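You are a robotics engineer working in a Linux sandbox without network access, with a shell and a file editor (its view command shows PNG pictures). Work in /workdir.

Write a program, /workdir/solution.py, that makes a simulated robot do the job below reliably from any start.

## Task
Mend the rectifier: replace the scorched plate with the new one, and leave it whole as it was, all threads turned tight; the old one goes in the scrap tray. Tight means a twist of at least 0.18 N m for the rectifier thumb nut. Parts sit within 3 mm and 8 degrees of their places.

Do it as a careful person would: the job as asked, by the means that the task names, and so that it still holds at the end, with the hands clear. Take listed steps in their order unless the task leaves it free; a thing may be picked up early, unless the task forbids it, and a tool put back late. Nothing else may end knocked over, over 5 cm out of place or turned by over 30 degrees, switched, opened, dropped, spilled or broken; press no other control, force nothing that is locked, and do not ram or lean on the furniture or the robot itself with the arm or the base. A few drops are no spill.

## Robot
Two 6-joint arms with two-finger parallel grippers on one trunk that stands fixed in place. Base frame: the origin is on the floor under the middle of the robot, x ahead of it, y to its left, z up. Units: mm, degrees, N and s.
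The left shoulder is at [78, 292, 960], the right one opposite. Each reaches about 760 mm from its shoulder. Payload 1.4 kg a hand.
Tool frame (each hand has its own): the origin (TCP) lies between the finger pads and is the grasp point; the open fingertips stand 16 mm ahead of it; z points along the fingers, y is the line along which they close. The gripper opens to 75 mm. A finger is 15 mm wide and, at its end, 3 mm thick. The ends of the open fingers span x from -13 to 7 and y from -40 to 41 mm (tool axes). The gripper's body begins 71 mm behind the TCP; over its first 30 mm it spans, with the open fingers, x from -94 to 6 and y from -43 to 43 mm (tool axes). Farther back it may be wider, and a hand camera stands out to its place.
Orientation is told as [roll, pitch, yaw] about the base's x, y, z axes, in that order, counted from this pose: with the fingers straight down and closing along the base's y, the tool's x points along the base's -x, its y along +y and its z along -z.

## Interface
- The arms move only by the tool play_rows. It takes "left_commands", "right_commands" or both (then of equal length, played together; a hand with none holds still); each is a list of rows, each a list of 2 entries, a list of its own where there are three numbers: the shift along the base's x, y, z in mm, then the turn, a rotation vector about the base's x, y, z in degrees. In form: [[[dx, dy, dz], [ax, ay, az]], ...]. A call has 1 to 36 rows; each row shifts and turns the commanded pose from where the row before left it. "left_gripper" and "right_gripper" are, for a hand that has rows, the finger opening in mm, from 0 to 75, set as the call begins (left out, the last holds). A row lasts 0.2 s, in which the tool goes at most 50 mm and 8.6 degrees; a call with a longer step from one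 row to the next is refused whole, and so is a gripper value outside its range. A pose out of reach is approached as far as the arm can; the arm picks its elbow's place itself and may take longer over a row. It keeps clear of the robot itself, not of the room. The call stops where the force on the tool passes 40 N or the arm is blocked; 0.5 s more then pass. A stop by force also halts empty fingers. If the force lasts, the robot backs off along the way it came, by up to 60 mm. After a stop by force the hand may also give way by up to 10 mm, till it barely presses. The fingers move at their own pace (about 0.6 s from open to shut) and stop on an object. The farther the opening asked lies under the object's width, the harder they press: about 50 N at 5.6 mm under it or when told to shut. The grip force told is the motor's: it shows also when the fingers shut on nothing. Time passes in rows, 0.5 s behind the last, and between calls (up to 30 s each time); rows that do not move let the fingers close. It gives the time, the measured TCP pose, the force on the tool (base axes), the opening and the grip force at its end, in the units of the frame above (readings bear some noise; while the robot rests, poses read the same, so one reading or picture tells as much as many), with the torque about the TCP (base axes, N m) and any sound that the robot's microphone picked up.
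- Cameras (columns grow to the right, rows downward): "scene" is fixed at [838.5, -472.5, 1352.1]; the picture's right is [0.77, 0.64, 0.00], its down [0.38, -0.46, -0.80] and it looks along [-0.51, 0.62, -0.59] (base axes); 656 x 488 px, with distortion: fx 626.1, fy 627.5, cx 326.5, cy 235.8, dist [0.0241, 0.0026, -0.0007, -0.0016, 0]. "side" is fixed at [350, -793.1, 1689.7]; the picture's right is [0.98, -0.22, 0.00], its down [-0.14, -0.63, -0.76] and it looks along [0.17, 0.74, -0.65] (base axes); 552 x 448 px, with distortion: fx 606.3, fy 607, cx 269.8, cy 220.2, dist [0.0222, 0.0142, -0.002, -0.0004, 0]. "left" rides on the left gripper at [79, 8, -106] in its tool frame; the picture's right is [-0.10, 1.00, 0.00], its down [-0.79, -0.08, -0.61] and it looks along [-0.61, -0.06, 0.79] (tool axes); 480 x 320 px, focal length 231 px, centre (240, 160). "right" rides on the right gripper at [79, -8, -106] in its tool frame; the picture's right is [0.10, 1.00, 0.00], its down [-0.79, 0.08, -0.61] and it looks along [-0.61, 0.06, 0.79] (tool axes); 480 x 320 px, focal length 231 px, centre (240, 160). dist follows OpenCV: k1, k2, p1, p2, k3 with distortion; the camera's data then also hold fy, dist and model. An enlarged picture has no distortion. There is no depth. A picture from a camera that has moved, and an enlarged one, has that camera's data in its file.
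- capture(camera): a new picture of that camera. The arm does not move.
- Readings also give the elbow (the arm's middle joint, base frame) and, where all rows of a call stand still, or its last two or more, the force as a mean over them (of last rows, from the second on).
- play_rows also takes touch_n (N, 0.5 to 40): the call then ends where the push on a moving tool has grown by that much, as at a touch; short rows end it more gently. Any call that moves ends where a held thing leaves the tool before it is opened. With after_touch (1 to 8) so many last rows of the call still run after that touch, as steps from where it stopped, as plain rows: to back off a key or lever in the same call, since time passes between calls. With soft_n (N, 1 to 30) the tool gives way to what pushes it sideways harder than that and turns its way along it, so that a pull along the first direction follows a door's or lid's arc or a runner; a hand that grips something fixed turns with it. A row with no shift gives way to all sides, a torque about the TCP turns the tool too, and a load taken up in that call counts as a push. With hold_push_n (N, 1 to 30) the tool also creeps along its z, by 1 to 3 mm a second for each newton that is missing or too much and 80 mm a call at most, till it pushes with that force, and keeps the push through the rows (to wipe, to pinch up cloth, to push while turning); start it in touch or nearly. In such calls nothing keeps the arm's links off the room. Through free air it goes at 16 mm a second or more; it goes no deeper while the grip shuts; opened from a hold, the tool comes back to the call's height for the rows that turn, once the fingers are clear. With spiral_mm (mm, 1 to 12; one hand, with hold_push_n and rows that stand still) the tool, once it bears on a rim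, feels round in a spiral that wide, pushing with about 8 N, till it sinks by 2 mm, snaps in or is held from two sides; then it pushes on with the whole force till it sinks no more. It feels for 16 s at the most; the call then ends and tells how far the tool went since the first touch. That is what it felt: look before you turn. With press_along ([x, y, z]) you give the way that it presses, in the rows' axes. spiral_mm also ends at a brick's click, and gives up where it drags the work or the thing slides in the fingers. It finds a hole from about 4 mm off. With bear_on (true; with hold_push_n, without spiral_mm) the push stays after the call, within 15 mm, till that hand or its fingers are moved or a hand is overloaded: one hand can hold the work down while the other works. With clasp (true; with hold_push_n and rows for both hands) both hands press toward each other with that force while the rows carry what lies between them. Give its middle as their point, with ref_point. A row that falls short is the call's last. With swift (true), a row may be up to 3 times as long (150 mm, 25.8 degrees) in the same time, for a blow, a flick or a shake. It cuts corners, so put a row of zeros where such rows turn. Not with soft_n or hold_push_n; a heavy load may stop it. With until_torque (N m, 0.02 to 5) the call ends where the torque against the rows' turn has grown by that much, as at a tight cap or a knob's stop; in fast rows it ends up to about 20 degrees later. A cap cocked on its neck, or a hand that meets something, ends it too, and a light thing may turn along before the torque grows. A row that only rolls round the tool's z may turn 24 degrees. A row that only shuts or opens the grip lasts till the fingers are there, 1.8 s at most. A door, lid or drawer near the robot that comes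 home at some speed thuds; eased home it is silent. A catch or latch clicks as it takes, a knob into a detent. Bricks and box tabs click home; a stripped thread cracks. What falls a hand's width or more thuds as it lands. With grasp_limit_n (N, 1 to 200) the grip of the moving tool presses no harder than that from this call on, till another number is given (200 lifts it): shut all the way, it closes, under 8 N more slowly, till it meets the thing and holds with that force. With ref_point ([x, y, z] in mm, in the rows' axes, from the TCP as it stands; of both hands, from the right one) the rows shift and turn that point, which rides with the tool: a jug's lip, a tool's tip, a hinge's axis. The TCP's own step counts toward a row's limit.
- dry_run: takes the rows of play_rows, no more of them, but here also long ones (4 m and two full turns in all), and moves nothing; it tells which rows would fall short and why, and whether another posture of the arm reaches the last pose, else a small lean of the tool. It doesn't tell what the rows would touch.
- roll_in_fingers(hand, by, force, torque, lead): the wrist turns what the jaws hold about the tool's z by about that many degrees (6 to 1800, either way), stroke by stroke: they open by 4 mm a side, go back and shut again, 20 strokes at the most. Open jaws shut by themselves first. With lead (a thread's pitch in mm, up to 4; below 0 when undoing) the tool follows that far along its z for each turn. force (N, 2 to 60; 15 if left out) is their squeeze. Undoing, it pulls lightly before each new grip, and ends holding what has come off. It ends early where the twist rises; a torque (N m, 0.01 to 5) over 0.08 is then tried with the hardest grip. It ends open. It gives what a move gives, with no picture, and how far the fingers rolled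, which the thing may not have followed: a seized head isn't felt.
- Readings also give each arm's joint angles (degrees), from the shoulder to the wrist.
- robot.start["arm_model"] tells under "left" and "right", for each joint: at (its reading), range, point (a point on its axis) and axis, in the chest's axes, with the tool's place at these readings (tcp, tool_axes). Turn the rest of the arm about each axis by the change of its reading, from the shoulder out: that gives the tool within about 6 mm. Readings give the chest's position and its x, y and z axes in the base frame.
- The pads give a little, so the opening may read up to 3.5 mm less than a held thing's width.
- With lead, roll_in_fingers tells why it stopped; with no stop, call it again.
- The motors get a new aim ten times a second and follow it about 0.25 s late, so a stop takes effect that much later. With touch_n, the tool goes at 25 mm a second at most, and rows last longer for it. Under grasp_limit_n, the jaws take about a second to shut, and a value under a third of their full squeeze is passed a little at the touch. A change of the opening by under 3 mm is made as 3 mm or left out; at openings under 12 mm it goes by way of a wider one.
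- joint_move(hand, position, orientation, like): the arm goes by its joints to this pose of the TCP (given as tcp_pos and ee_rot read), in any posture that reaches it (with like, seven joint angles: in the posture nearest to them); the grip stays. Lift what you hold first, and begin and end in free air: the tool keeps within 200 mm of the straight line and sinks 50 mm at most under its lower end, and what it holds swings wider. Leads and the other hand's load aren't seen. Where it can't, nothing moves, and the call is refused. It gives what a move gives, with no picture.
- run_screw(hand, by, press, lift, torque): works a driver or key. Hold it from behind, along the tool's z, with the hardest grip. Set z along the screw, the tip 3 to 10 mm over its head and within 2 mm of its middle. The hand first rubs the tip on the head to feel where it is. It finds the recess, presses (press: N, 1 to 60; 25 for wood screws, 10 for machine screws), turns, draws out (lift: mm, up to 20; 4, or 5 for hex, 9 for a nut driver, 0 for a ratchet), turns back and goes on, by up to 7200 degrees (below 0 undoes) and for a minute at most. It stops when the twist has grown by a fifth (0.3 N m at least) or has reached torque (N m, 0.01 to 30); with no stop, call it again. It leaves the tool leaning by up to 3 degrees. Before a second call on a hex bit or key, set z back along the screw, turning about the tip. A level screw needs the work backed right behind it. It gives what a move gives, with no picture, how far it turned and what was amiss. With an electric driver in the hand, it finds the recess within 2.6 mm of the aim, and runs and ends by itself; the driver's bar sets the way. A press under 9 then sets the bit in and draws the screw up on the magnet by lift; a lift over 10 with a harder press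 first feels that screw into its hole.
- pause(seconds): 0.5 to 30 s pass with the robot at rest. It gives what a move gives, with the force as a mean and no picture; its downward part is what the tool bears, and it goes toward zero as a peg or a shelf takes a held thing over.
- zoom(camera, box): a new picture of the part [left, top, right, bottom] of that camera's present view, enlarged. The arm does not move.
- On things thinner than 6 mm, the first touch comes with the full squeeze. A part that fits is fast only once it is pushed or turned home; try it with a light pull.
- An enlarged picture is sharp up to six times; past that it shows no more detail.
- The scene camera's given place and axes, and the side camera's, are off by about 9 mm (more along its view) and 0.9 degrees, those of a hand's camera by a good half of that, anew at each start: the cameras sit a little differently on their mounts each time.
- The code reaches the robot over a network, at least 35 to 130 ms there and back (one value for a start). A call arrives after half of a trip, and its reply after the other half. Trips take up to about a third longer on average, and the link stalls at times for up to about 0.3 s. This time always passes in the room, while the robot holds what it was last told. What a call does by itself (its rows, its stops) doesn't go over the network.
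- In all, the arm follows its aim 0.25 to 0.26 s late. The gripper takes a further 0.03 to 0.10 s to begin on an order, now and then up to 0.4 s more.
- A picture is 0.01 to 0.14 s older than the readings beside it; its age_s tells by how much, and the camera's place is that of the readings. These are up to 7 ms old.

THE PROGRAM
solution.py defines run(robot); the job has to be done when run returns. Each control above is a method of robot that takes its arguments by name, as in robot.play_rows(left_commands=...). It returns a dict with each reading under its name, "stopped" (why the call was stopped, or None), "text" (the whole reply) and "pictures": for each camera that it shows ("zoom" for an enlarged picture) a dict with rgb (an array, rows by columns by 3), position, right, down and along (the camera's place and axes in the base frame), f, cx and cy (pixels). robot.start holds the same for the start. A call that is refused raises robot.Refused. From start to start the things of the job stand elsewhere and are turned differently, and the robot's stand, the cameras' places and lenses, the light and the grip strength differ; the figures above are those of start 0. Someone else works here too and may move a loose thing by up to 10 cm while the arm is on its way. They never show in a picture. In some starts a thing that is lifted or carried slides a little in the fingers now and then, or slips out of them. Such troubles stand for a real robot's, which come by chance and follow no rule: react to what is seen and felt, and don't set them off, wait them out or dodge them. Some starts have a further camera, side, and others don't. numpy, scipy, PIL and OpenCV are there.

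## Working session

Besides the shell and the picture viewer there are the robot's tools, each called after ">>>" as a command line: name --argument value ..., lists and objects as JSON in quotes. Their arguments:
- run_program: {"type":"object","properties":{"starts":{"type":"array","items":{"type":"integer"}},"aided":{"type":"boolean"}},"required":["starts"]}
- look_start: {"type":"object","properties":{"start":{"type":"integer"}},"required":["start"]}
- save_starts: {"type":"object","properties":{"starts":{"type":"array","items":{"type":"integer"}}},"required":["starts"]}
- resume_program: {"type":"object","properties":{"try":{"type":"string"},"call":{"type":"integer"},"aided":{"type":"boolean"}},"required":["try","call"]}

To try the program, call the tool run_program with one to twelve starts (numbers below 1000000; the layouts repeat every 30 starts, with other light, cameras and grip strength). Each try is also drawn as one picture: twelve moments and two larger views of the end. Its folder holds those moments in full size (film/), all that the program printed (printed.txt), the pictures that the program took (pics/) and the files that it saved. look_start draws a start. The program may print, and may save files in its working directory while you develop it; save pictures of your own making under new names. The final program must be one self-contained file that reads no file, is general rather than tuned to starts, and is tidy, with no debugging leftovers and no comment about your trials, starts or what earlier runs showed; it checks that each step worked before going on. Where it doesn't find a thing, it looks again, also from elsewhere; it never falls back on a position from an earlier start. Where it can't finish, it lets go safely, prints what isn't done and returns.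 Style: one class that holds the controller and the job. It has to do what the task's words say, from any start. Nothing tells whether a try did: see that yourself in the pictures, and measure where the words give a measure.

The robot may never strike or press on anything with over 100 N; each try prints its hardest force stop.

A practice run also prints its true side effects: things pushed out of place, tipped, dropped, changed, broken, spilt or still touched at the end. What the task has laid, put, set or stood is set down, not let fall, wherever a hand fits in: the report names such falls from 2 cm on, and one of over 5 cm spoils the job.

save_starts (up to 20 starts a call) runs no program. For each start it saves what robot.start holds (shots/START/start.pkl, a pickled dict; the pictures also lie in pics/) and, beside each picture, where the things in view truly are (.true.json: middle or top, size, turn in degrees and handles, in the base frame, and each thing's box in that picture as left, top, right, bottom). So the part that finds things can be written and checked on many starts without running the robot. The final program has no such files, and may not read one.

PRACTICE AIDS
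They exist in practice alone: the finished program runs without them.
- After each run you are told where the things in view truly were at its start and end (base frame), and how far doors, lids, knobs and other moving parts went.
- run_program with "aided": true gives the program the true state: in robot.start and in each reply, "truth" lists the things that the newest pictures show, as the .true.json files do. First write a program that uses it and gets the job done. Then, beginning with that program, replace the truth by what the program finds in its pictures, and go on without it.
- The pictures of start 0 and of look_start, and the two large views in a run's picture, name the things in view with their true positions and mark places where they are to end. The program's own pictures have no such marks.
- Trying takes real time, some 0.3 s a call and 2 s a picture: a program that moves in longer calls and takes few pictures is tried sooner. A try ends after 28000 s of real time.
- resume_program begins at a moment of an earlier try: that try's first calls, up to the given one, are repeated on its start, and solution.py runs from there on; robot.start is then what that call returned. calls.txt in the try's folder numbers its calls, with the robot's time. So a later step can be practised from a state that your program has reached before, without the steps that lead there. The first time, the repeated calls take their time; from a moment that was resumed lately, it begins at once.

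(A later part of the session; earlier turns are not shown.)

```bash
cd /workdir && cat src/b_*.py
```

```text
def circle(radius, z, eye=None):
    """Edge points as rows of place, outward normal and weight; with an eye, only those facing it."""
    angles = np.linspace(0, 2 * np.pi, int(5 * radius) + 12, endpoint=False)
    n = np.c_[np.cos(angles), np.sin(angles), 0 * angles]
    rows = np.c_[radius * n + [0, 0, z], n, np.ones(len(n))]
    return rows if eye is None else rows[n @ eye > radius + 0.15 * np.hypot(*eye[:2])]


def line(middle, normal, half, weight=1.0):
    along = np.cross([0, 0, 1], normal)
    return np.array([np.r_[middle + u * along, normal, weight] for u in np.linspace(-half, half, 45)[::1 + 2 * (half < 9)]])


def outline(thing, eye):
    """The edges that a thing shows to an eye, both in the thing's own frame."""
    if thing.shape == 'tray':
        return np.vstack([line(n * 53 + [0, 0, 4], n, 42) if eye @ n > 58 else line(n * 55 + [0, 0, 22], n, 44)
                          for n in SIDES])
    if thing.shape == 'plate':
        edges = [line(n * 25 + [0, 0, 3], n, 22, 0.1) if eye @ n > 25 else line(n * 25 + [0, 0, 5], n, 22) for n in SIDES]
        edges += [line(n * 20 + [0, 0, 5], -n, 17) for n in SIDES] if thing.tint else [circle(10.6, 8), circle(5.2, 8)]
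        return np.vstack(edges)
    edges = [circle(thing.radius - thing.bevel, thing.height), circle(thing.hole, thing.height),
             circle(thing.radius, max(0.4, thing.height - 9.7), eye)]
    if thing.shape == 'lug':
        for n in SIDES[::2]:
            edges += [line(n * 4.7 + [0, -31, 7.7], n, 5), line(n * 3.4 + [0, -17.5, 5.4], n, 5)]
    return np.vstack(edges)


def visible(thing, X, solids):
    eye = inv(X)[:3, 3]
    edges = outline(thing, eye)
    return edges[~hidden(edges[:, :3], eye, solids)]


def contrast(rgb, tint):
    image = rgb @ np.float32(tint) if tint else 100 * np.log(rgb + 12)
    return np.atleast_3d(cv2.GaussianBlur(image, (0, 0), 0.8))


def top_view(view, X, z, half, step):
    """The level plane at height z of the frame X, as if seen from straight above."""
    grid = step * np.arange(-int(half / step), int(half / step) + 1)
    x, y = np.meshgrid(grid, grid)
    uv = project(view, apply(inv(view.pose) @ X, np.stack([x, y, 0 * x + z], -1)))
    return sample(view.rgb, uv), in_picture(view, uv), np.stack([x, y], -1)


def search(view, thing, X, half, turns=(np.eye(4),), solids=(), avoid=()):
    """The best match of the thing's edges within half mm of the pose X: its score and its pose."""
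    eye = apply(inv(X), view.pose[:3, 3])
    step = max(thing.span / 45, np.linalg.norm(eye) / view.f)
    rim = int(1.5 * thing.span / step) + 3
    rgb, seen, grid = top_view(view, X, thing.height, half + (rim + 1.5) * step, step)
    image = contrast(rgb, thing.tint)
    slope = np.gradient(image, axis=1) + 1j * np.gradient(image, axis=0)
    power = 1 if thing.tint else 2
    field = (slope ** power).sum(2) / ((abs(slope) ** power).sum(2) + (3.0 if thing.tint else 1.5) ** power) * seen
    field = np.float32(np.dstack([field.real, field.imag]))
    grid = grid[rim:-rim, rim:-rim]
    free = np.ones(grid.shape[:2], bool)
    for point, radius in avoid:
        free &= np.linalg.norm(grid - apply(inv(X), point)[:2], axis=-1) > radius
    best = (-1.0, X)
    outlines = [visible(thing, inv(view.pose) @ X @ spin, solids) for spin in turns]
    for spin, edges in zip(turns, outlines):
        points, normals = apply(spin, edges[:, :3]), apply(spin, edges[:, 3:6]) @ [1, 1j, 0]
        flat = eye + (points - eye) * ((thing.height - eye[2]) / (points[:, 2:] - eye[2]))
        column, row = np.clip(np.round(flat[:, :2] / step).astype(int) + rim, 0, 2 * rim).T
        pattern = np.zeros((2 * rim + 1,) * 2, complex)
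        np.add.at(pattern, (row, column), (-normals) ** power / max(map(len, outlines)))
        scores = free * cv2.matchTemplate(field, np.float32(np.dstack([pattern.real, pattern.imag])), cv2.TM_CCORR)
        if scores.max() > best[0]:
            best = (scores.max(), X @ shift(*grid.reshape(-1, 2)[scores.argmax()]) @ spin)
    return best


def fit(view, thing, X, spread, solids=()):
    """Refine the pose X on the edges nearby: the share of edges met, the pose and its information matrix."""
    image = contrast(view.rgb, thing.tint)
    bias, noise = (0.3, 0.8) if thing.tint else (0.0, 1.5)
    X = X0 = inv(view.pose) @ X
    H = belief = np.diag(1 / np.array(spread, float) ** 2)
    for reach in (8, 6, 4, 3, 2.5, 2.5):
        edges = visible(thing, X, solids)
        points, normals, weight = edges[:, :3], edges[:, 3:6], edges[:, 6]
        uv = project(view, apply(X, points))
        tangent = project(view, apply(X, points + 0.1 * np.cross([0, 0, 1], normals))) - uv
        n = np.c_[-tangent[:, 1], tangent[:, 0]] / (np.linalg.norm(tangent, axis=1)[:, None] + 1e-9)
        steps = np.arange(-reach - 1.5, reach + 1.6, 0.5)
        profile = np.atleast_3d(sample(image, uv[:, None] + steps[:, None] * n[:, None]))
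        slope = profile[:, :-4] - profile[:, 4:]
        slope = slope[..., 0] if thing.tint else np.linalg.norm(slope, axis=2)
        k, i = slope[:, 1:-1].argmax(1) + 1, np.arange(len(points))
        a, b, c = slope[i, k - 1], slope[i, k], slope[i, k + 1]
        good = (b > (11 if thing.tint else 4.5)) & (b >= a) & (b >= c) & in_picture(view, uv, 4)
        found = uv + (steps[k + 2] + 0.25 * (a - c) / np.minimum(a - 2 * b + c, -1e-6) + bias)[:, None] * n
        for _ in range(4):
            C = apply(X, points)
            r = np.sum((found - project(view, C)) * n, axis=1)
            g = np.c_[n, -np.sum(n * C[:, :2], axis=1) / C[:, 2]] * (view.f / C[:, 2:]) @ X[:3, :3]
            J = np.hstack([g, np.cross(points, g)])
            w = weight * good / (1 + (4 * r / reach / noise) ** 2) ** 2 / noise ** 2
            H = J.T @ (w[:, None] * J) + belief
            X = X @ nudge(np.linalg.solve(H, J.T @ (w * r) - belief @ twist(inv(X0) @ X)))
    met = good & (abs(r) < max(1.2, 0.35 * view.f / X[2, 3]))
    return weight[met].sum() / weight.sum(), view.pose @ X, H


def locate(view, thing, X, half, spread, lifts=(0,), turns=None, solids=(), avoid=()):
    """Search round X, also along the line of sight, and refine the best match: its quality, pose and information."""
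    turns = turns or spins(thing.period)
    ray = view.pose[:3, 3] - X[:3, 3]
    matches = [search(view, thing, shift(*ray * lift / ray[2]) @ X, half, turns, solids, avoid) for lift in lifts]
    position, height, tilt, yaw = (*spread, 0.1)[:4]
    spread = (position, position, height, tilt, tilt, yaw if thing.period else 1e-3)
    share, X, H = fit(view, thing, max(matches, key=lambda match: match[0])[1], spread, solids)
    return (share + search(view, thing, X, 0, solids=solids)[0]) / 2, X, H


def bare_bench(view, X):
    """Points on a grid round X, and whether they show smooth bench top."""
    rgb, seen, grid = top_view(view, X, 0, 280, 2.0)
    image = contrast(rgb, None)
    smooth = cv2.erode(np.uint8((np.hypot(*np.gradient(image, axis=(0, 1))).max(2) < 4) & seen), np.ones((5, 5)))
    count, labels = cv2.connectedComponents(smooth)
    areas = np.bincount(labels[(smooth > 0) & (np.linalg.norm(grid, axis=-1) < 170)], minlength=count)
    colours = np.array([np.median(image[labels == k], axis=0) for k in range(count)])
    alike = (abs(colours - colours[areas.argmax()]).max(1) < 20) & (areas > 200)
    return grid, alike[labels]


def finger_apex(view, guess, px):
    grey = cv2.GaussianBlur(view.rgb.mean(2), (0, 0), 0.7)
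    u, v = np.meshgrid(np.arange(-14, 14, 0.07), np.arange(-14, 10, 0.07))
    uv = guess + px * np.stack([u, v], -1)
    patch = sample(grey, uv)
    dark = patch < (np.percentile(patch, 1) + np.median(patch[:len(patch) // 3])) / 2
    _, labels, stats, _ = cv2.connectedComponentsWithStats(dark.astype(np.uint8))
    if len(stats) < 2:
        return guess
    finger = uv[labels == 1 + stats[1:, cv2.CC_STAT_AREA].argmax()]
    top = finger[:, 1].min()
    return np.array([finger[finger[:, 1] < top + 1.5 * px, 0].mean(), top])


def make_thing(name, shape, radius, foot=0.0, height=8.0, hole=5.2, grip=2.0, tint=None, bevel=0.4):
    """A thing's sizes and state; foot is the height of its seat above the bench, grip that of the fingertips on it."""
    width, span = (49, 30) if shape == 'lug' else (2 * radius, radius)
    middle = shift(y=radius - width / 2)
    return SimpleNamespace(name=name, shape=shape, radius=radius, foot=foot, height=height, hole=hole, tint=tint,
                           bevel=bevel, width=width, span=span, middle=middle, half=np.array([radius, width / 2]),
                           opening=min(width + 22, 75), grip=middle @ shift(-4, 0, grip),
                           period={'ring': 0, 'lug': 360}.get(shape, 90), place=None, moved=False)


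def make_stack():
    plates = [make_thing('plate', 'plate', 25, foot, grip=1.8, tint=BLUE) for foot in (40, 56, 72, 88)]
    spacers = [make_thing('spacer', 'ring', 8, foot, hole=5.8, grip=2.8) for foot in (48, 64, 80)]
    return sorted(plates + spacers, key=lambda part: part.foot) + [
        make_thing('red lug', 'lug', 11, 96), make_thing('insulator', 'ring', 12, 104, bevel=0.1),
        make_thing('pressure ring', 'ring', 14, 112), make_thing('thumb nut', 'ring', 12.7, 120, 14, 3.65, 5.0)]


def covering(stack, thing):
    """What may hide the edges of a part on the stud: the stud, the parts above it and a plate's own hub."""
    solids = [((0, 0), 4.3, 8, STUD_TIP - thing.foot)] + [((0, 0), 11.5, 4, 7.5)] * (thing.shape == 'plate')
    for part in stack:
        low = part.foot - thing.foot
        if low > 0:
            solids.append(((0, 0), 11.5 if part.shape == 'plate' else part.radius + 0.5, low, low + part.height))
        if low > 0 and part.shape == 'plate':
            solids.append(((0, 0), (26, 26), low + 2.5, low + 5.5))
        if low > 0 and part.shape == 'lug':
            solids += [((0, -20), (4, 12), low + 2, low + 6), ((0, -32), (6, 7), low, low + 8)]
    return solids


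def colour_share(view, X, points, tint, least):
    """The share of these points of the frame X that show the tint."""
    rgb = sample(view.rgb, project(view, apply(inv(view.pose) @ X, [points])))[0]
    return np.mean(rgb @ tint > least * (rgb.mean(1) + 10))
```

```bash
cd /workdir && cat src/c_*.py
```

```text
class Mender:
    def __init__(self, robot):
        self.robot = robot
        start = robot.start
        model = start['arm_model']['left']
        chest = np.array(start['chest position'])
        self.home = np.array(model['at'])[JOINTS]
        self.limits = np.array(model['range'])[JOINTS] + [2.0, -2.0]
        self.limits[2, 0] = 25.0
        self.pivots = np.array(model['point'])[JOINTS] + chest
        self.axes = np.array(model['axis'])[JOINTS]
        self.axes /= np.linalg.norm(self.axes, axis=1)[:, None]
        self.home_tool = frame(Rotation.from_matrix(np.array(model['tool_axes']).T).as_matrix(), model['tcp'] + chest)
        self.mount = inv(read_tool(start)) @ told_pose(start['pictures']['left'])
        self.focal = start['pictures']['left']['f']

        # Estimated together: camera mount, joint offsets, joint sag, tool shift and the foot of the stud.
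        self.x = np.zeros(24)
        self.x[SAG] = [0, 0.5, 0.3, 2.3, 2.3, 0]
        self.x[STUD] = [480, 120, BENCH]
        self.cov = np.diag(np.r_[5, 5, 12, [0.012] * 3, [1.5] * 6, 0.01, [1] * 4, 0.5, [1.5] * 3, [50] * 3] ** 2)
        self.fix = np.eye(4)
        self.yaw = self.drift = 0.0
        self.take(start)
        self.command = self.aim = self.home

        self.stack = make_stack()
        self.lug, self.nut = self.stack[-4], self.stack[-1]
        self.new = make_thing('new plate', 'plate', 25, grip=1.8, tint=BLUE)
        self.tray = make_thing('scrap tray', 'tray', 55, height=22, tint=RED)
        self.things = self.stack + [self.new, self.tray]
        self.whole, self.spots = list(self.stack), []
        self.old = self.rest = self.part = self.askew = self.load = self.held = None
        self.tight, self.troubles = False, 0

    # ---- kinematics

    def forward(self, q):
        T, axes, pivots = np.eye(4), [], []
        for axis, pivot, angle in zip(self.axes, self.pivots, np.radians(q - self.home)):
            axes.append(T[:3, :3] @ axis)
            pivots.append(apply(T, pivot))
            R = rot(axis * angle)
            T = T @ frame(R, pivot - R @ pivot)
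        T = T @ self.home_tool
        return T, np.radians(np.hstack([np.cross(axes, T[:3, 3] - pivots), axes]).T)

    def tool(self, q, x):
        T, J = self.forward(q)
        levers = np.degrees(J[2] + np.cross(J[3:].T, T[:3, :3] @ [-44, 0, -110])[:, 2]) / 400
        return self.forward(q + x[OFFSET] - x[SAG] * levers)[0] @ shift(*x[TOOL])

    def camera(self, q, x):
        return self.tool(q, x) @ self.mount @ nudge(x[MOUNT])

    def tip(self):
        return self.fix @ self.tool(self.q, self.x) @ TIP

    def eye(self):
        return self.fix @ self.camera(self.q, self.x)

    def stud(self, z=0.0, yaw=None):
        return level(self.x[STUD] + [0, 0, z], self.yaw if yaw is None else yaw)

    def above_bench(self, X):
        return X[2, 3] - self.x[STUD][2]

    def bearing(self, X):
        x, y, _ = X[:3, 3] - self.pivots[0]
        return np.degrees(np.arctan2(y, x))

    def distance(self, X):
        return np.hypot(*(X[:2, 3] - self.pivots[0, :2]))

    def solve(self, F, q=None, lever=200.0):
        """Joint readings that put the fingertips at F, and by how much they miss it."""
        goal = inv(self.fix) @ F @ inv(TIP)
        q = self.aim if q is None else q
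        weight = np.repeat([1, lever], 3)
        for _ in range(30):
            T = self.tool(q, self.x)
            error = weight * np.r_[goal[:3, 3] - T[:3, 3], rotvec(goal[:3, :3] @ T[:3, :3].T)]
            J = weight[:, None] * self.forward(q)[1]
            step = np.linalg.solve(J.T @ J + 1e-3 * np.eye(6), J.T @ error)
            J = J * (np.clip(q + 1e-3 * np.sign(step), *self.limits.T) != q)
            step = np.linalg.solve(J.T @ J + 1e-3 * np.eye(6), J.T @ error)
            q, before = np.clip(q + step / max(1, abs(step).max() / 15), *self.limits.T), q
            if abs(q - before).max() < 0.02:
                break
        return q, np.linalg.norm(error)

    def reachable(self, F, elbow=0.0):
        if abs(wrap(heading(F) - self.bearing(F))) > 100:
            return False
        q, error = self.solve(F)
        return error < 1 and q[2] > elbow

    def obstacles(self, spare):
        """Boxes round all that is known to stand on the bench, as pose, half sizes and height."""
        stud, tray = self.stud(), self.tray.place
        boxes = [(stud, BLOCK, BLOCK_TOP), (stud, (8, 8), STUD_TIP), (stud @ self.lug.middle, self.lug.half, 40),
                 (stud @ shift(y=190), (400, 100), 95)]
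        if tray is not None:
            boxes += [(tray @ turn(angle) @ shift(54), (2, 55), 22) for angle in (0, 90, 180, 270)]
        if self.rest is not None:
            boxes.append((self.rest, (30, 30), 22))
        for part in self.things[:-1]:
            X = self.stud(part.foot) if self.on_stud(part) else part.place
            if X is not None and part is not spare and part is not self.load:
                boxes.append((X @ part.middle, part.half, part.height))
        return boxes

    def lack(self, F, beside=12.0, above=11.0, gaps=(0, 40, 75), spare=None):
        """How much higher than at F the hand and its load have to be to keep these margins from all obstacles."""
        points = [BODY - [0, 0, 5]] + [FINGER + [0, side * (gap / 2 + 2), 0] for gap in gaps for side in (-1, 1)]
        if self.load:
            corners = [(x, y, 0) for x, y in product(*np.linspace(-self.load.half, self.load.half, 5).T)]
            points.append(apply(self.held @ self.load.middle, corners))
        points = apply(F, np.vstack(points))
        lack = self.x[STUD][2] - points[:len(BODY), 2].min()
        for X, half, height in self.obstacles(spare):
            local = apply(inv(X), points)
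            inside = np.all(abs(local[:, :2]) < np.add(half, beside), axis=1)
            lack = np.max(height + above - local[inside, 2], initial=lack)
        return lack

    # ---- motion

    def take(self, reply):
        """Keep a reply; the pose reading refines the joint readings, which come rounded."""
        self.reply = reply
        self.gap = reply['left_finger_gap']
        q = np.array(reply['left_joint angles'])[JOINTS]
        (T, J), read = self.forward(q), read_tool(reply)
        weight = 1 / np.array([.15, .15, .15, .001, .001, .001])
        error = weight * np.r_[read[:3, 3] - T[:3, 3], rotvec(read[:3, :3] @ T[:3, :3].T)]
        J = weight[:, None] * J
        self.q = q + np.linalg.solve(J.T @ J + np.eye(6) / 0.04 ** 2, J.T @ error)

    def play(self, commands, **options):
        """Send joint commands as rows. A stop that was not asked for is raised."""
        rows, ends = [], []
        for q in commands:
            before = ends[-1] if ends else self.command
            A, B = self.forward(before)[0], self.forward(q)[0]
            angle = np.degrees(np.linalg.norm(rotvec(B[:3, :3] @ A[:3, :3].T)))
            n = 1 + int(max(np.linalg.norm(B[:3, 3] - A[:3, 3]) / 45, angle / (25 if options.get('swift') else 8.4)))
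            for k in range(1, n + 1):
                ends.append(before + (q - before) * k / n)
                B = self.forward(ends[-1])[0]
                rows.append([list(B[:3, 3] - A[:3, 3]), list(np.degrees(rotvec(B[:3, :3] @ A[:3, :3].T)))])
                A = B
        for k in range(0, len(rows), 36):
            self.take(self.robot.play_rows(left_commands=rows[k:k + 36], **options))
            self.command = ends[k:k + 36][-1]
            stopped = self.reply['stopped']
            if stopped or abs(self.q - self.command).max() > 8:
                self.command = self.aim = self.q
                if stopped and 'until_torque' in options:
                    return
                raise RuntimeError(stopped or 'the arm fell short')

    def follow(self, frames, wait=0, **options):
        """Pass through the poses, each joint leading by its friction; wait rows let the fingers move first."""
        path = [self.aim]
        for F in frames:
            q, error = self.solve(F, path[-1])
            if error > 3:
                q, error = self.solve(F, q, lever=25.0)
            if error > 12:
                raise RuntimeError('a pose is out of reach')
            path.append(q)
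        path[0] = self.q
        leads = FRICTION * np.clip(np.diff(path, axis=0) / 0.06, -1, 1)
        commands = [self.command] * wait + list(path[1:] + leads)
        self.aim = path[-1]
        self.play(commands + [commands[-1], self.aim], **options)

    def glide(self, F, pace=30.0, **options):
        self.follow(leg(self.tip(), F, pace), **options)

    def travel(self, F, **options):
        """Straight up, across above whatever is in the way, and straight down to F."""
        A = self.tip()
        cruise = self.x[STUD][2] + 55
        ends = [shift(z=max(0, cruise - X[2, 3])) @ X for X in (A, F)]
        track = [between(*ends, t) for t in np.linspace(0, 1, 41)]
        length = apart(A, F) + 1e-6
        z = np.array([X[2, 3] + max(0, self.lack(X) + min(6, length / 5)) for X in track])
        z = maximum_filter1d(z, 1 + 2 * min(int(1200 / length), 40), mode='nearest')
        z = np.maximum(z, np.minimum(np.maximum.accumulate(z), np.maximum.accumulate(z[::-1])[::-1]))
        track = [shift(z=height - X[2, 3]) @ X for X, height in zip(track, z)]
        steps = [twist(inv(X) @ Y) for X, Y in zip(track, track[1:])]
        rows = np.cumsum([1e-6] + [max(np.linalg.norm(d[:3]) / 25, np.linalg.norm(d[3:]) / 0.1) for d in steps])
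        places = np.interp(eased(2 + int(rows[-1])) * rows[-1], rows, np.arange(41))
        frames = [between(track[min(int(u), 39)], track[min(int(u), 39) + 1], u - min(int(u), 39)) for u in places]
        rise = leg(A, track[0], 20) if track[0][2, 3] > A[2, 3] + 3 else []
        sink = leg(track[-1], F, 15) if track[-1][2, 3] > F[2, 3] else []
        self.follow(rise + frames + sink, **options)

    def near(self, F, room):
        error = twist(inv(F) @ self.tip())
        return np.all(abs(error[:3]) < room) and np.linalg.norm(error[3:]) < 0.07

    def settle(self, F, room):
        """Come to rest near F, running every joint up to its aim from one side and learning how far the command is off."""
        lead, learnt = FRICTION * np.sign(RUN_UP), 0.0
        self.aim = aim = self.solve(F)[0]
        for k in range(12):
            ramp = [aim - lead + RUN_UP * t for t in (0.65, 0.3, 0, 0)]
            self.play([aim + RUN_UP + lead] * 3 + ramp + [aim])
            step = np.clip(learnt + (self.q - aim) * max(0.75 / (1 + k / 2), 0.3), -2.0, 2.0) - learnt
            self.command, learnt = self.command + step, learnt + step
            if self.near(F, room):
                return
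        self.command = self.command - learnt
        raise RuntimeError('the hand does not come to rest at its place')

    def reach(self, F, room, pace=8.0):
        if not self.near(F, room):
            self.glide(F, pace)
        if not self.near(F, room):
            self.settle(F, room)

    def fingers(self, gap, **options):
        self.play([self.command], left_gripper=gap, **options)

    def clear_right_arm(self):
        start = self.robot.start
        pivot = np.add(start['arm_model']['right']['point'][0], start['chest position'])
        arm = np.array(start['right_tcp_pos']) - pivot
        angles = eased(18) * (-50 - np.degrees(np.arctan2(arm[1], arm[0])))
        places = [apply(turn(angle), arm) for angle in np.r_[0, angles]]
        rows = [[list(d), [0, 0, a]] for d, a in zip(np.diff(places, axis=0), np.diff(angles, prepend=0))]
        self.take(self.robot.play_rows(right_commands=rows))
```

```bash
cd /workdir && cat src/d_*.py
```

```text
    # ---- seeing

    def picture(self, X, half):
        """An enlarged picture that shows about half mm all round the origin of X."""
        p = apply(inv(self.eye()), X[:3, 3])
        h = int(np.clip(half * self.focal / max(p[2], 1), 26, 160)) // 2 * 2
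        size = np.array([1.5 * h, h])
        middle = np.clip([240, 160] + self.focal * p[:2] / max(p[2], 1), size, [480, 320] - size).round()
        reply = self.robot.zoom(camera='left', box=[int(u) for u in np.r_[middle - size, middle + size]])
        return make_view(reply['pictures']['zoom'], self.eye())

    def learn(self, residual, noise):
        """Kalman update from a function of the state that should be zero."""
        x = self.x
        for _ in range(2):
            r = residual(x)
            J = np.array([(residual(x + 1e-4 * e) - r) / 1e-4 for e in np.eye(len(x))]).T
            gain = self.cov @ J.T @ np.linalg.inv(J @ self.cov @ J.T + noise)
            x = self.x - gain @ (r + J @ (self.x - x))
        self.x = x
        self.cov = self.cov - gain @ J @ self.cov

    def calibrate_fingers(self):
        """Find both fingertips in the picture, at two openings, and learn where the camera sits."""
        middles = []
        for gap in (60, 30):
            self.fingers(gap)
            view = self.picture(self.tip(), gap / 3 + 16)
            half = self.gap / 2 + 1.63
            tips = apply(inv(view.pose) @ self.tip(), [[0, -half, 0], [0, half, 0]])
            rays = [np.r_[(finger_apex(view, project(view, p), view.f / p[2]) - view.centre) / view.f, 1] for p in tips]
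            depths = np.linalg.lstsq(np.c_[-rays[0], rays[1]], tips[1] - tips[0], rcond=None)[0]
            middles.append((depths[0] * rays[0] + depths[1] * rays[1]) / 2)
        if np.linalg.norm(middles[0] - middles[1]) > 2.5:
            return False
        seen = 0.75 * middles[0] + 0.25 * middles[1]
        self.learn(lambda x: apply(self.mount @ nudge(x[MOUNT]), seen) - TIP[:3, 3], 0.05 ** 2 * np.eye(3))
        return True

    def top_plate(self):
        return [part for part in self.stack if part.shape == 'plate'][-1]

    def locate_top_plate(self, view, guess, half):
        """The uppermost plate's pose and information matrix; it is scorched if its frame does not show blue."""
        plate, lifts = self.top_plate(), np.linspace(-0.4, 0.4, 5) * half
        known, rim = plate.tint, np.vstack([line(n * 22.5 + [0, 0, 5], n, 20)[:, :3] for n in SIDES])
        for plate.tint in (BLUE, None) if known and not plate.moved and half < 10 else (known,):
            quality, X, H = locate(view, plate, guess, half, (20, 20, 0.1), lifts, solids=covering(self.stack, plate))
            if quality > (0.58 if plate.tint else 0.66 if colour_share(view, X, rim, BLUE, 0.4) < 0.2 else 1):
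                return X, H
        plate.tint = known
        raise RuntimeError('the stack is not where it was')

    def sight_stack(self, half=4.0):
        """Measure the stud by the uppermost plate on it, and return the picture."""
        plate = self.top_plate()
        self.fix = np.eye(4)
        view = self.picture(self.stud(plate.foot + 14), 36 + half)
        try:
            X, H = self.locate_top_plate(view, self.stud(plate.foot), half)
        except RuntimeError:
            X, H = self.locate_top_plate(view, self.stud(plate.foot), 16)
        seen, yaw = inv(view.pose) @ X, heading(X)

        def residual(x):
            return twist(inv(seen) @ inv(self.camera(self.q, x)) @ level(x[STUD] + [0, 0, plate.foot], yaw))

        local = np.diag([0.9, 0.9, 0.9, 0.005, 0.005, 1.0]) ** 2
        noise = np.linalg.inv(H) + local
        self.cov[STUD, STUD] += np.diag([self.drift, self.drift, 0]) ** 2
        self.learn(residual, noise)
        error = local @ np.linalg.solve(noise, residual(self.x))
        self.fix = shift(*rot([0, 0, np.radians(yaw)]) @ error[:3])
        view.pose = self.eye()
        if not plate.moved:
            self.yaw += wrap(heading(view.pose @ seen) - self.yaw, 90)
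        return view

    def stack_guesses(self):
        plate = self.top_plate()
        middle = self.stud(plate.foot, 0)
        for camera in ('scene', 'side'):
            if camera in self.robot.start['pictures']:
                picture = self.robot.capture(camera=camera)['pictures'][camera]
                view, avoid = make_view(picture, told_pose(picture)), []
                for _ in range(2):
                    X = search(view, plate, middle, 260, spins(90), covering(self.stack, plate), avoid)[1]
                    avoid.append((X[:3, 3], 50))
                    yield X
        for x, y in product((0, -110), (0, -110, 110)):
            yield shift(x, y) @ middle

    def find_stack(self):
        """Try likely places with the hand camera till the top plate shows; the red lug tells the stack's front."""
        plate = self.top_plate()
        for guess in self.stack_guesses():
            guess = level(guess[:3, 3], self.bearing(guess))
            vantages = (guess @ shift(-back, 0, 200 - plate.foot) for back in (70, 100, 130))
            vantage = next((F for F in vantages if self.reachable(F)), None)
            if vantage is None:
                continue
            self.travel(vantage)
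            try:
                X = self.locate_top_plate(self.picture(guess, 90), guess, 80)[0]
                if abs(X[2, 3] - guess[2, 3]) > 45:
                    continue
                self.x[STUD] = X[:3, 3] - [0, 0, plate.foot]
                self.cov[STUD, STUD] += 50 ** 2 * np.eye(3)
                self.yaw += wrap(heading(X) - self.yaw, 90)
                view = self.sight_stack(12)
            except RuntimeError:
                continue
            if self.on_stud(self.lug):
                self.yaw += max((0, 90, 180, -90), key=lambda turn: self.lug_match(view, self.yaw + turn))
            return
        raise RuntimeError('the rectifier was not found')

    def lug_match(self, view, yaw):
        X, solids = self.stud(self.lug.foot, yaw), covering(self.stack, self.lug)
        shown = len(visible(self.lug, inv(view.pose) @ X, solids))
        red = colour_share(view, X, [[0, y, 6] for y in (-27, -31, -35)], RED, 0.35)
        return search(view, self.lug, X, 1, solids=solids)[0] * shown + 20 * red

    def on_stud(self, part):
        return any(other is part for other in self.stack)

    def see_on_stud(self, view, part):
        """The pose of a part anywhere between its seat and the stud's tip, or None. A free lug droops."""
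        solids, matches = covering(self.stack, part), []
        turns = spins(part.period, 8 * (part is self.lug and not any(other.foot > part.foot for other in self.stack)))
        for z in np.arange(part.foot, STUD_TIP, 3.0):
            quality, X, _ = locate(view, part, self.stud(z), 1, (0.7, 3, 0.03), turns=turns, solids=solids)
            if quality > 0.55 and np.hypot(*(X - self.stud())[:2, 3]) < 3 and self.above_bench(X) > part.foot - 3:
                matches.append((quality, z, X))
        if matches:
            X = max(matches)[2]
            return self.stud(self.above_bench(X), self.yaw + wrap(heading(X) - self.yaw, part.period or 1e-9))

    def see_load(self):
        """Measure how the load sits between the fingers."""
        guess = self.tip() @ self.held
        view = self.picture(guess @ shift(y=self.load.grip[1, 3], z=5), self.load.span + 14)
        quality, X, _ = locate(view, self.load, guess, 7, (8, 2.5, 0.04, 0.02), (-3, 0, 3), spins(0))
        if quality < 0.5:
            raise RuntimeError(f'the {self.load.name} has shifted in the fingers')
        self.held = inv(self.tip()) @ X

    def others(self, thing):
        """The places and sizes of all known things but this one."""
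        known = [(other.place[:3, 3], other.radius) for other in self.loose
                 if other.place is not None and other is not thing and other is not self.tray]
        return known + self.clutter + [(self.x[STUD], 25)]

    def see_on_bench(self, thing, half, lifts=(0,), avoid=()):
        """Look for a thing within half mm of its place; if it is there, its place is renewed."""
        guess = thing.place
        view = self.picture(guess @ shift(z=5), min(half + thing.span + 6, 120))
        quality, X, _ = locate(view, thing, guess, half, (20, 4, 0.02), lifts, avoid=self.others(thing) + list(avoid))
        expected = np.hypot(*(X - guess)[:2, 3]) < 8
        if quality < (0.45 if thing is self.tray else 0.5 if expected else 0.6):
            return False
        if abs(self.above_bench(X)) < 7:
            ray = view.pose[:3, 3] - X[:3, 3]
            X = shift(*-0.6 * self.above_bench(X) * ray / ray[2]) @ X
        thing.place = level(X[:3, 3], heading(X))
        return True

    def find(self, thing, avoid=()):
        """Search the bench from several sides, beginning where the thing was last seen."""
        last = self.stud() if thing.place is None else thing.place
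        lifts = (-8, 0, 8, 16, 24) if thing.shape == 'plate' else (-4, 4)
        ahead = self.stud(HOVER + 5, self.bearing(self.stud()))
        vantages = [ahead @ shift(x, y) @ pitch(tilt) for x, y, tilt in
                    ((-140, 0, 0), (0, 0, 0), (-130, -130, 0), (0, -130, 0), (-200, 0, 20), (-60, 70, 0))]
        for vantage in sorted(vantages, key=lambda F: np.hypot(*(F @ shift(110) - last)[:2, 3])):
            if not self.reachable(vantage):
                continue
            self.travel(vantage)
            below = level(np.r_[self.eye()[:2, 3], self.x[STUD][2]], heading(vantage))
            spots = [below @ shift(x, y) for x, y in product((140, 300), (0, -160, 160))]
            for spot in sorted(spots, key=lambda X: np.hypot(*(X - last)[:2, 3])):
                thing.place = spot
                if self.see_on_bench(thing, 100, lifts, avoid):
                    return
        thing.place = None
        raise RuntimeError(f'the {thing.name} was not found')

    def free_spot(self, depth, width, avoid=()):
        """Go above a bare patch of bench with these half sizes, in front of the rectifier, and return its pose."""
        taken = [(apply(inv(self.stud()) @ thing.place, [0, thing.grip[1, 3], 0])[:2], (thing.radius, thing.width / 2))
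                 for thing in self.loose if thing.place is not None and thing is not self.load]
        taken += [(apply(inv(self.stud()), point)[:2], (0, 0)) for point in avoid]
        spots = sorted(product(range(-220, 221, 8), range(-200, -39, 8)),
                       key=lambda spot: np.hypot(*spot) + max(470, self.distance(self.stud() @ shift(*spot))))
        spots = [spot for spot in spots if self.distance(self.stud() @ shift(*spot)) > 260
                 and all(any(abs(middle - spot) > np.add(size, (depth + 4, width + 4))) for middle, size in taken)
                 and self.lack(self.stud() @ shift(*spot), 104) < 0]
        while spots:
            X = self.stud() @ shift(*spots[0])
            vantage = X @ shift(-depth - 10, 0, HOVER - 25)
            if self.reachable(X, 40) and self.reachable(vantage):
                self.travel(vantage)
                grid, bare, seen = bare_bench(self.picture(X, 150), self.stud())
                for spot in spots[:]:
                    patch = np.all(abs(grid - spot) < (depth, width), axis=-1)
                    if bare[patch].all() and self.reachable(self.stud() @ shift(*spot), 40):
                        return self.stud() @ shift(*spot)
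                    if seen[patch].all() and spot != spots[0]:
                        spots.remove(spot)
            spots.pop(0)
        raise RuntimeError('there is no room on the bench')
```

```bash
cd /workdir && cat src/e_*.py; cat dev/h.py
```

```text
    # ---- handling parts

    def holding(self):
        return self.load is not None and -3.7 < self.gap - self.load.width < 1

    def load_height(self):
        if not self.holding():
            raise RuntimeError('it slipped out of the fingers')
        return self.above_bench(self.tip() @ self.held)

    def over_stack(self, offset, z, yaw=None, **options):
        """Bring a point of the hand above the stud and measure the stack, which may have been moved."""
        self.travel(self.stud(z, yaw) @ offset, **options)
        try:
            return self.sight_stack()
        except RuntimeError:
            self.find_stack()
            self.travel(self.stud(z, yaw) @ offset)
            return self.sight_stack(12)

    def grasp(self, part, X):
        F = X @ part.grip
        self.glide(F, pace=8)
        if self.miss(F) > 1.3:
            self.settle(F, 1.5)
        self.fingers(0)
        error = (inv(F) @ self.tip())[:3, 3]
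        self.load, self.held = part, shift(-error[0], 0, -error[2]) @ inv(part.grip)
        if not self.holding():
            raise RuntimeError('the fingers missed it')

    def release(self, gap=None):
        self.fingers(gap or self.load.opening)
        self.load = None

    def lift_off(self):
        """Draw the load straight up off the stud."""
        yaw = heading(self.tip() @ self.held)
        self.glide(self.stud(STUD_TIP + 11, yaw) @ inv(self.held), pace=6)
        self.load_height()

    def take_off(self, part):
        if part is self.nut:
            self.unscrew()
        else:
            view = self.over_stack(part.grip, HOVER - 5, left_gripper=part.opening)
            X = self.see_on_stud(view, part)
            if X is None:
                raise RuntimeError('it is not on the stud')
            self.glide(shift(z=14) @ X @ part.grip, pace=15)
            self.sight_stack()
            seated = self.above_bench(X) < part.foot + 3.5
            self.grasp(part, self.stud(part.foot - 0.5 if seated else self.above_bench(X), heading(X)))
        self.stack.pop()
        part.moved = True
        self.lift_off()

    def way_to_grip(self, part):
        """The part's pose, turned by its symmetry so that the hand gets at it best."""
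        X = level(part.place[:3, 3], heading(part.place) if part.period else self.yaw)
        fingers = list(product((0, 10, 20), np.array([-1, 1]) * (part.opening / 2 + 2), [0]))

        def cost(X):
            points = apply(X @ part.grip, fingers)
            crowding = sum(max(0, radius + 4 - np.hypot(*(points - middle)[:, :2].T).min())
                           for middle, radius in self.others(part))
            return abs(wrap(heading(X) - self.yaw)) + 20 * crowding

        for X in sorted((X @ level((0, 0, 0), turn) for turn in range(0, 360, part.period or 15)), key=cost):
            if self.lack(X @ part.grip) < 4 and self.reachable(shift(z=25) @ X @ part.grip):
                return X
        raise RuntimeError('the hand cannot get at it')

    def pick_up(self, part):
        mistaken = []
        for _ in range(8):
            if part.place is None:
                self.find(part, mistaken)
            part.place = X = self.way_to_grip(part)
            self.travel(shift(z=22) @ X @ part.grip, left_gripper=part.opening)
            if not self.see_on_bench(part, 25, (-6, 0, 6)):
                mistaken.append((X[:3, 3], 10))
                self.find(part, mistaken)
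                continue
            before, X = X, self.way_to_grip(part)
            if np.linalg.norm(twist(inv(before) @ X) * [1, 1, 1, 0, 0, 60]) < 10:
                self.grasp(part, X)
                if self.above_bench(X) > 10:
                    self.clutter.append((X[:3, 3] * [1, 1, 0] + [0, 0, self.x[STUD][2]], 30))
                part.moved, part.place = True, None
                return
        raise RuntimeError('it does not stay in one place')

    def park(self, part):
        middle = shift(y=-part.grip[1, 3])
        X = self.free_spot(part.radius + 5, part.opening / 2 + 2) @ middle
        self.see_load()
        F = X @ inv(self.held)
        self.travel(shift(z=max(1.0, 2 - self.above_bench(F))) @ F)
        self.load_height()
        part.place = self.tip() @ self.held
        self.release()
        self.glide(shift(z=22) @ self.tip(), pace=12)
        if not self.see_on_bench(part, 12):
            raise RuntimeError('it does not lie where it was put')

    def lower(self, z, yaw, offset=(0, 0), pace=3.0):
        """Lower the load along the stud; tells whether it got there."""
        self.glide(self.stud(z, yaw) @ shift(*offset) @ inv(self.held), pace)
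        return self.load_height() < z + 4

    def put_on(self, part):
        yaw = self.nut_arc()[1] - 20 if part is self.nut else None
        for offset in ((0, 0), (0, 0), (1.5, 0), (-1.5, 0), (0, 1.5), (0, -1.5), (3, 0), (-3, 0)):
            self.over_stack(inv(self.held), STUD_TIP + 13, yaw)
            self.see_load()
            self.settle(self.stud(STUD_TIP + 4, yaw) @ shift(*offset) @ inv(self.held), 1.0)
            if self.lower(STUD_TIP - 8, yaw, offset):
                break
            self.lift_off()
        else:
            raise RuntimeError('it does not go onto the stud')
        seat = part.foot + 6 * (part is self.nut)
        for z in np.linspace(STUD_TIP - 8, seat, 2 + int((STUD_TIP - 8 - seat) / 14))[1:]:
            if not any(self.lower(z, yaw, offset, 4) for offset in ((0, 0), (2, 0), (0, 2), (-2, 0), (0, -2), (0, 0))):
                raise RuntimeError('it sticks on the stud')
        self.stack.append(part)
        self.release()
        self.glide(shift(z=16) @ self.tip(), pace=12)
        X = self.see_on_stud(self.sight_stack(), part)
        if X is None or self.above_bench(X) > seat + 4 or abs(heading(inv(self.stud()) @ X)) > 5:
            raise RuntimeError('it does not sit right')

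    def place_in_tray(self):
        """Where the fingertips can let the plate go: as low, level and central as reach and the rectifier allow."""
        tray = self.tray.place
        corners = list(product((-25, 25), (-25, 25), [4]))
        for tilt, height in ((0, 2), (8, 6), (14, 10), (20, 13), (26, 15), (30, 26), (36, 36)):
            for turn in (0, 10, -10, 20, -20, 30, -30, 45, -45, 60):
                poses = [level(apply(tray, (x, y, 4 + height)), self.bearing(tray) + turn) @ pitch(-tilt)
                         for x, y in product(range(-18, 19, 6), repeat=2)]
                poses = [X for X in poses if abs(apply(inv(tray) @ X, corners)[:, :2]).max() < 46
                         and self.lack(X @ inv(self.held)) < 0]
                for cost in (lambda X: np.hypot(*(X - tray)[:2, 3]), self.distance):
                    if poses and self.reachable(shift(z=10) @ min(poses, key=cost) @ inv(self.held), 36):
                        return min(poses, key=cost) @ inv(self.held)
        raise RuntimeError('the scrap tray is out of reach')

    def scrap(self, plate):
        for _ in range(5):
            before, F = self.tray.place, self.place_in_tray()
            lookout = level(F[:3, 3], heading(F)) @ shift(-25, 0, 45) @ frame(level((0, 0, 0), -heading(F))[:3, :3] @ F[:3, :3])
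            lookout = shift(z=max(0, self.lack(lookout))) @ lookout
            self.travel(lookout)
            if not self.see_on_bench(self.tray, 40):
                self.find(self.tray)
            elif np.hypot(*(self.tray.place - before)[:2, 3]) < 20:
                break
        else:
            raise RuntimeError('the scrap tray does not stay in one place')
        self.see_load()
        self.travel(self.place_in_tray())
        self.load_height()
        plate.place = level(np.r_[self.tip()[:2, 3], self.tray.place[2, 3] + 4], heading(self.tip()))
        self.release(62)
        self.travel(lookout)
        if not self.see_on_bench(plate, 30) or abs(inv(self.tray.place) @ plate.place)[:2, 3].max() > 35:
            raise RuntimeError('it does not lie in the tray')

    def recover(self, part):
        """After a trouble: set down what is still held, or find out whether the part is on the stud."""
        near = np.hypot(*(self.tip() - self.stud())[:2, 3]) < 25
        if self.holding():
            if self.on_stud(part):
                self.release()
            else:
                if near:
                    self.lift_off()
                return self.park(part)
        if self.load is part and not self.on_stud(part) and part.place is None:
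            part.place = level(np.r_[self.tip()[:2, 3], self.x[STUD][2]], self.yaw)
        self.load = None
        self.fingers(part.opening)
        self.travel(self.stud(HOVER) @ part.grip)
        self.stack = [other for other in self.stack if other is not part]
        if self.see_on_stud(self.picture(self.stud(part.foot + 20), 50), part) is not None:
            self.stack.append(part)
            part.place = None

    def bring(self, part, deliver):
        """Take a part from wherever it is and deliver it, trying again after a trouble."""
        for attempt in range(7):
            try:
                if attempt:
                    self.recover(part)
                self.take_off(part) if self.on_stud(part) else self.pick_up(part)
                return deliver(part)
            except (RuntimeError, self.robot.Refused) as trouble:
                print(f'{part.name}: {trouble}')
        raise RuntimeError(f'the {part.name} could not be brought to its place')

    # ---- the thumb nut

    def nut_arc(self):
        """The least and the greatest yaw at which the hand can grip the nut."""
        yaws = self.bearing(self.stud()) + np.arange(-65, 66, 5)
        yaws = [yaw for yaw in yaws if self.reachable(self.stud(130, yaw) @ self.nut.grip, 36)]
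        if len(yaws) < 8:
            raise RuntimeError('the nut is out of reach')
        return yaws[0], yaws[-1]

    def nut_height(self, expected):
        X = self.see_on_stud(self.sight_stack(), self.nut)
        return expected if X is None else self.above_bench(X)

    def open_round_nut(self, z, yaw):
        F = self.stud(z, yaw) @ self.nut.grip
        if self.miss(F) > 2.5 or abs(heading(inv(F) @ self.tip())) > 5:
            self.glide(F, pace=8)
            self.settle(F, 2.0)

    def stroke(self, start, end, z, press, **options):
        """Shut on the nut and turn it, bearing down by press mm so that the block keeps its place."""
        yaws = start + (end - start) * eased(2 + int(abs(end - start) / 15))
        frames = [self.stud(z - press, yaw) @ self.nut.grip for yaw in (start, *yaws)]
        self.load, self.held = self.nut, inv(self.nut.grip)
        self.follow(frames + [self.stud(z, end) @ self.nut.grip], wait=3, left_gripper=0, swift=True, **options)
        self.load_height()

    def swing_back(self, z, end):
        start, self.load = heading(self.tip()), None
        yaws = start + wrap(end - start) * eased(2 + int(abs(wrap(end - start)) / 18))
        self.follow([self.stud(z, yaw) @ self.nut.grip for yaw in yaws], wait=3, left_gripper=44, swift=True)

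    def comes_off(self, z, yaw):
        """Pull lightly at the nut; tells whether it follows."""
        before = self.load_height()
        self.glide(self.stud(z + 9, yaw) @ self.nut.grip, pace=4)
        if self.load_height() > before + 4.5:
            return True
        self.glide(self.stud(z, yaw) @ self.nut.grip, pace=6)
        return False

    def unscrew(self):
        self.over_stack(self.nut.grip, HOVER - 8, left_gripper=44)
        low, high = self.nut_arc()
        z = self.nut.foot
        self.swing_back(HOVER - 12, low)
        for k in range(60):
            if k % 3 == 0:
                z = self.nut_height(z)
            self.open_round_nut(z, low)
            self.stroke(low, high, z, PRESS if k == 0 else 0)
            z = min(z + (high - low) / 360, self.nut.foot + 7)
            if z > self.nut.foot + 5 and self.comes_off(z, high):
                return
            self.swing_back(z, low)
        raise RuntimeError('it does not come off')

    def twist_on_nut(self):
        lever = (self.tip() @ inv(TIP) - self.stud())[:3, 3] / 1000
        return self.reply['left_wrist_torque'][2] + np.cross(lever, self.reply['left_contact_force'])[2]

    def tighten(self, z, yaw, end):
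        """Turn on step by step, bearing down once the nut resists; tells whether it got well past tight."""
        self.fingers(0)
        self.load, twists, press = self.nut, [0, 0], 2.5
        while yaw > end + 3 and np.mean(twists[-2:]) < TWIST:
            if twists[-1] > 0.14 and press < PRESS:
                press = PRESS
            else:
                yaw = max(yaw - (6 if twists[-1] > 0.14 else 22), end)
            self.glide(self.stud(z - press, yaw) @ self.nut.grip, pace=6)
            twists.append(self.twist_on_nut())
        self.load_height()
        self.glide(self.stud(z, heading(self.tip())) @ self.nut.grip, pace=6)
        return np.mean(twists[-2:]) > TWIST

    def screw_on(self):
        low, high = self.nut_arc()
        z = self.nut.foot + 6
        self.swing_back(z + 12, high)
        for k in range(45):
            if k % 2 == 0:
                z = self.nut_height(z)
            self.open_round_nut(z, high)
            if z > self.nut.foot + 2.8:
                self.stroke(high, low, z, 2.5, until_torque=0.45)
            elif self.tighten(z, high, low):
                return self.release(44)
            z = max(z - (high - low) / 360, self.nut.foot)
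            self.swing_back(z, high)
        raise RuntimeError('the thumb nut does not get tight')

    # ---- the job

    def look_round(self, views):
        for turn, back, z in views:
            F = self.stud(z, self.bearing(self.stud()) + turn) @ shift(-back)
            if self.reachable(F):
                self.over_stack(shift(-back), z, heading(F), left_gripper=60)

    def prepare(self):
        """Find the things, and learn where the camera and the fingertips truly are."""
        self.clear_right_arm()
        self.find_stack()
        self.look_round(((40, 25, 175), (-45, 25, 175), (-20, 20, 170)))
        self.find(self.new)
        self.find(self.tray)
        tried = []
        while len(tried) < 4:
            X = self.free_spot(30, 50, tried)
            self.travel(X @ shift(-25, 0, 25))
            if self.calibrate_fingers():
                break
            tried.append(X[:3, 3])
        else:
            raise RuntimeError('the fingertips do not show in the picture')
        self.look_round(((-20, 10, 155), (45, 5, 150), (-45, 5, 150)))
        self.drift = 1.0

    def withdraw(self):
        self.see_on_stud(self.over_stack(self.lug.grip, HOVER), self.lug)
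        self.travel(self.stud(HOVER + 30, self.bearing(self.stud())) @ shift(-130), left_gripper=60)

    def take_apart(self):
        while self.stack[-1].shape != 'plate' or self.stack[-1].tint:
            part = self.stack[-1]
            if part is self.stack[0]:
                raise RuntimeError('no plate looks scorched')
            self.bring(part, self.park)
            self.parked.append(part)
        self.stack[-1].name = 'scorched plate'
        self.new.foot = self.stack[-1].foot

    def scrap_old_plate(self):
        self.bring(self.stack[-1], self.scrap)

    def fit_new_plate(self):
        self.bring(self.new, self.put_on)

    def put_together(self):
        while self.parked:
            self.bring(self.parked[-1], self.put_on)
            self.parked.pop()

    def mend(self):
        steps = [self.prepare, self.take_apart, self.scrap_old_plate, self.fit_new_plate, self.put_together,
                 self.screw_on, self.withdraw]
        try:
            while steps:
                steps[0]()
                steps.pop(0)
            print('The rectifier is mended.')
        except (RuntimeError, self.robot.Refused) as trouble:
            print(f'Stopped: {trouble}. Not done:', ', '.join(step.__name__.replace('_', ' ') for step in steps))


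def run(robot):
    Mender(robot).mend()


# ===== dev harness =====
import pickle, functools, os, traceback, time
np.set_printoptions(precision=1, suppress=True, linewidth=220)
class Spy:
    def __init__(s,robot): s.r=robot; s.start=robot.start; s.n=0; s.truth=robot.start.get('truth'); s.Refused=robot.Refused; s.clock=0; s.depth=0
    def __getattr__(s,name):
        def call(**k):
            s.n+=1
            r=getattr(s.r,name)(**k)
            if r.get('truth'): s.truth=r['truth']
            if 'clock' in r: s.clock=r['clock']
            snd=[l for l in r['text'].split('\n') if 'sound' in l or 'hear' in l]
            if snd or r.get('stopped'): P('!!',name,r.get('stopped'),snd)
            return r
        return call
SPY=None
def P(*a): print(f'{SPY.n:4d} {SPY.clock:6.1f} '+'  '*SPY.depth+' '.join(str(x) for x in a),flush=True)
def fmt(m,a):
    if isinstance(a,SimpleNamespace): return getattr(a,'name','view')
    if isinstance(a,np.ndarray) and a.shape==(4,4):
        X=inv(m.stud())@a; return f'S{X[:3,3]}y{heading(X):.0f}'
    if isinstance(a,(float,np.floating)): return f'{a:.1f}'
    if callable(a): return a.__name__
    if isinstance(a,(tuple,list)): return '('+','.join(fmt(m,b) for b in a[:4])+')'
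    return str(a)
def state(m):
    r=m.reply
    return f"tip {fmt(m,m.tip())} gap {m.gap} F {r['left_contact_force']} T {r['left_wrist_torque'][2]}"
def trace(name,enter=True,post=False):
    f=getattr(Mender,name)
    @functools.wraps(f)
    def g(m,*a,**k):
        if name in ('bring','screw_on','take_apart'): checkpoint(m)
        if name in STEPS: m.step=name
        if name in ('bring','screw_on'): checkpoint(m)
        args=' '.join(fmt(m,x) for x in a)
        if enter: P(name,args); SPY.depth+=1
        try: out=f(m,*a,**k)
        except Exception as e:
            if enter: SPY.depth-=1
            P('XX',name,args,repr(e),state(m)); raise
        if enter: SPY.depth-=1
        if post or out is not None: P('<',name,'' if enter else args,'->',fmt(m,out),state(m) if post else '')
        return out
    setattr(Mender,name,g)
def checkpoint(m):
    d={k:v for k,v in m.__dict__.items() if k not in('robot','reply')}; d['start']={k:v for k,v in SPY.start.items() if k!='pictures'}; d['start']['pictures']={k:{a:b for a,b in v.items() if a!='rgb'} for k,v in SPY.start['pictures'].items()}
    pickle.dump(d,open(f'ck{SPY.n}.pkl','wb'))
STEPS=['prepare','take_apart','scrap_old_plate','fit_new_plate','put_together','screw_on','withdraw']
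for n_ in STEPS+['bring','find_stack','find','free_spot','take_off','pick_up','park','put_on','scrap','recover','unscrew','tighten','calibrate_fingers','give_up','regrip']:
    if hasattr(Mender,n_): trace(n_)
for n_ in ['grasp','lift_off','lower','stroke','comes_off','settle','release']: trace(n_,False,True)
for n_ in ['see_on_stud','nut_arc','way_to_grip','place_in_tray']: trace(n_,False)
_sl=Mender.see_load
def see_load(m,*a,**k):
    try: return _sl(m,*a,**k)
    finally: t=twist(m.held@m.load.grip); P('load',t[:3],np.degrees(t[3:]),LAST[0])
Mender.see_load=see_load
_ss=Mender.sight_stack
def sight_stack(m,*a,**k):
    x=m.x[STUD].copy(); v=_ss(m,*a,**k); P('stack',m.x[STUD],'d',m.x[STUD]-x,'fix',m.fix[:3,3],f'yaw {m.yaw:.1f}',m.top_plate().tint,LAST[0]); return v
Mender.sight_stack=sight_stack
_sb=Mender.see_on_bench
def see_on_bench(m,t,*a,**k):
    g=t.place; ok=_sb(m,t,*a,**k); P('bench',t.name,a[0],ok,fmt(m,g),'->',fmt(m,LAST[1]),LAST[0]); return ok
Mender.see_on_bench=see_on_bench
LAST=['',None]
_loc=locate
def locate(view,thing,X,*a,**k):
    q,Y,H=_loc(view,thing,X,*a,**k); LAST[:]=[f'q={q:.2f}',Y]; return q,Y,H
_tw=Mender.twist_on_nut
def twist_on_nut(m):
    t=_tw(m); P(f'twist {t:.2f} aim {heading(inv(m.stud())@m.tool(m.aim,m.x)@TIP):.1f} is {heading(inv(m.stud())@m.tip()):.1f}',state(m)); return t
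Mender.twist_on_nut=twist_on_nut
_pl=Mender.play
def play(m,cs,**k):
    try: return _pl(m,cs,**k)
    finally:
        with open('plays.txt','a') as f: print(SPY.n,len(cs),m.q.round(1),np.array2string(m.q-m.aim,precision=2),apply(frame(inv(m.stud())[:3,:3]),(m.tool(m.q,m.x)@TIP-m.tool(m.aim,m.x)@TIP)[:3,3]),m.gap,m.reply['left_contact_force'],file=f)
Mender.play=play
_pic=Mender.picture
def picture(m,X,half):
    v=_pic(m,X,half); os.makedirs('v',exist_ok=True)
    pickle.dump(dict(jpg=cv2.imencode('.png',v.rgb.astype(np.uint8))[1],f=v.f,centre=v.centre,pose=v.pose,X=X,half=half,tip=m.tip(),stud=m.stud(),held=m.held,load=m.load and m.load.name,gap=m.gap,q=m.q,truth=SPY.truth,stack=[p.name for p in m.stack]),open(f'v/{SPY.n:04d}.pkl','wb'))
    return v
Mender.picture=picture
def run(robot):
    global SPY
    SPY=Spy(robot)
    try:
        if RESUME:
            d=pickle.load(open('/workdir/runs/'+RESUME[0]+f'/ck{RESUME[1]}.pkl','rb')); SPY.n=RESUME[1]; SPY.start=d.pop('start')
            m=Mender(SPY); m.__dict__.update(d); m.take(robot.start)
            for n in STEPS[:STEPS.index(m.step)]: setattr(m,n,lambda:None)
        else: m=Mender(SPY)
        if 'hook' in globals(): hook(m)
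        m.mend()
    except Exception: traceback.print_exc(file=__import__('sys').stdout)
    P('END'); print('='*1600)
RESUME=None
```

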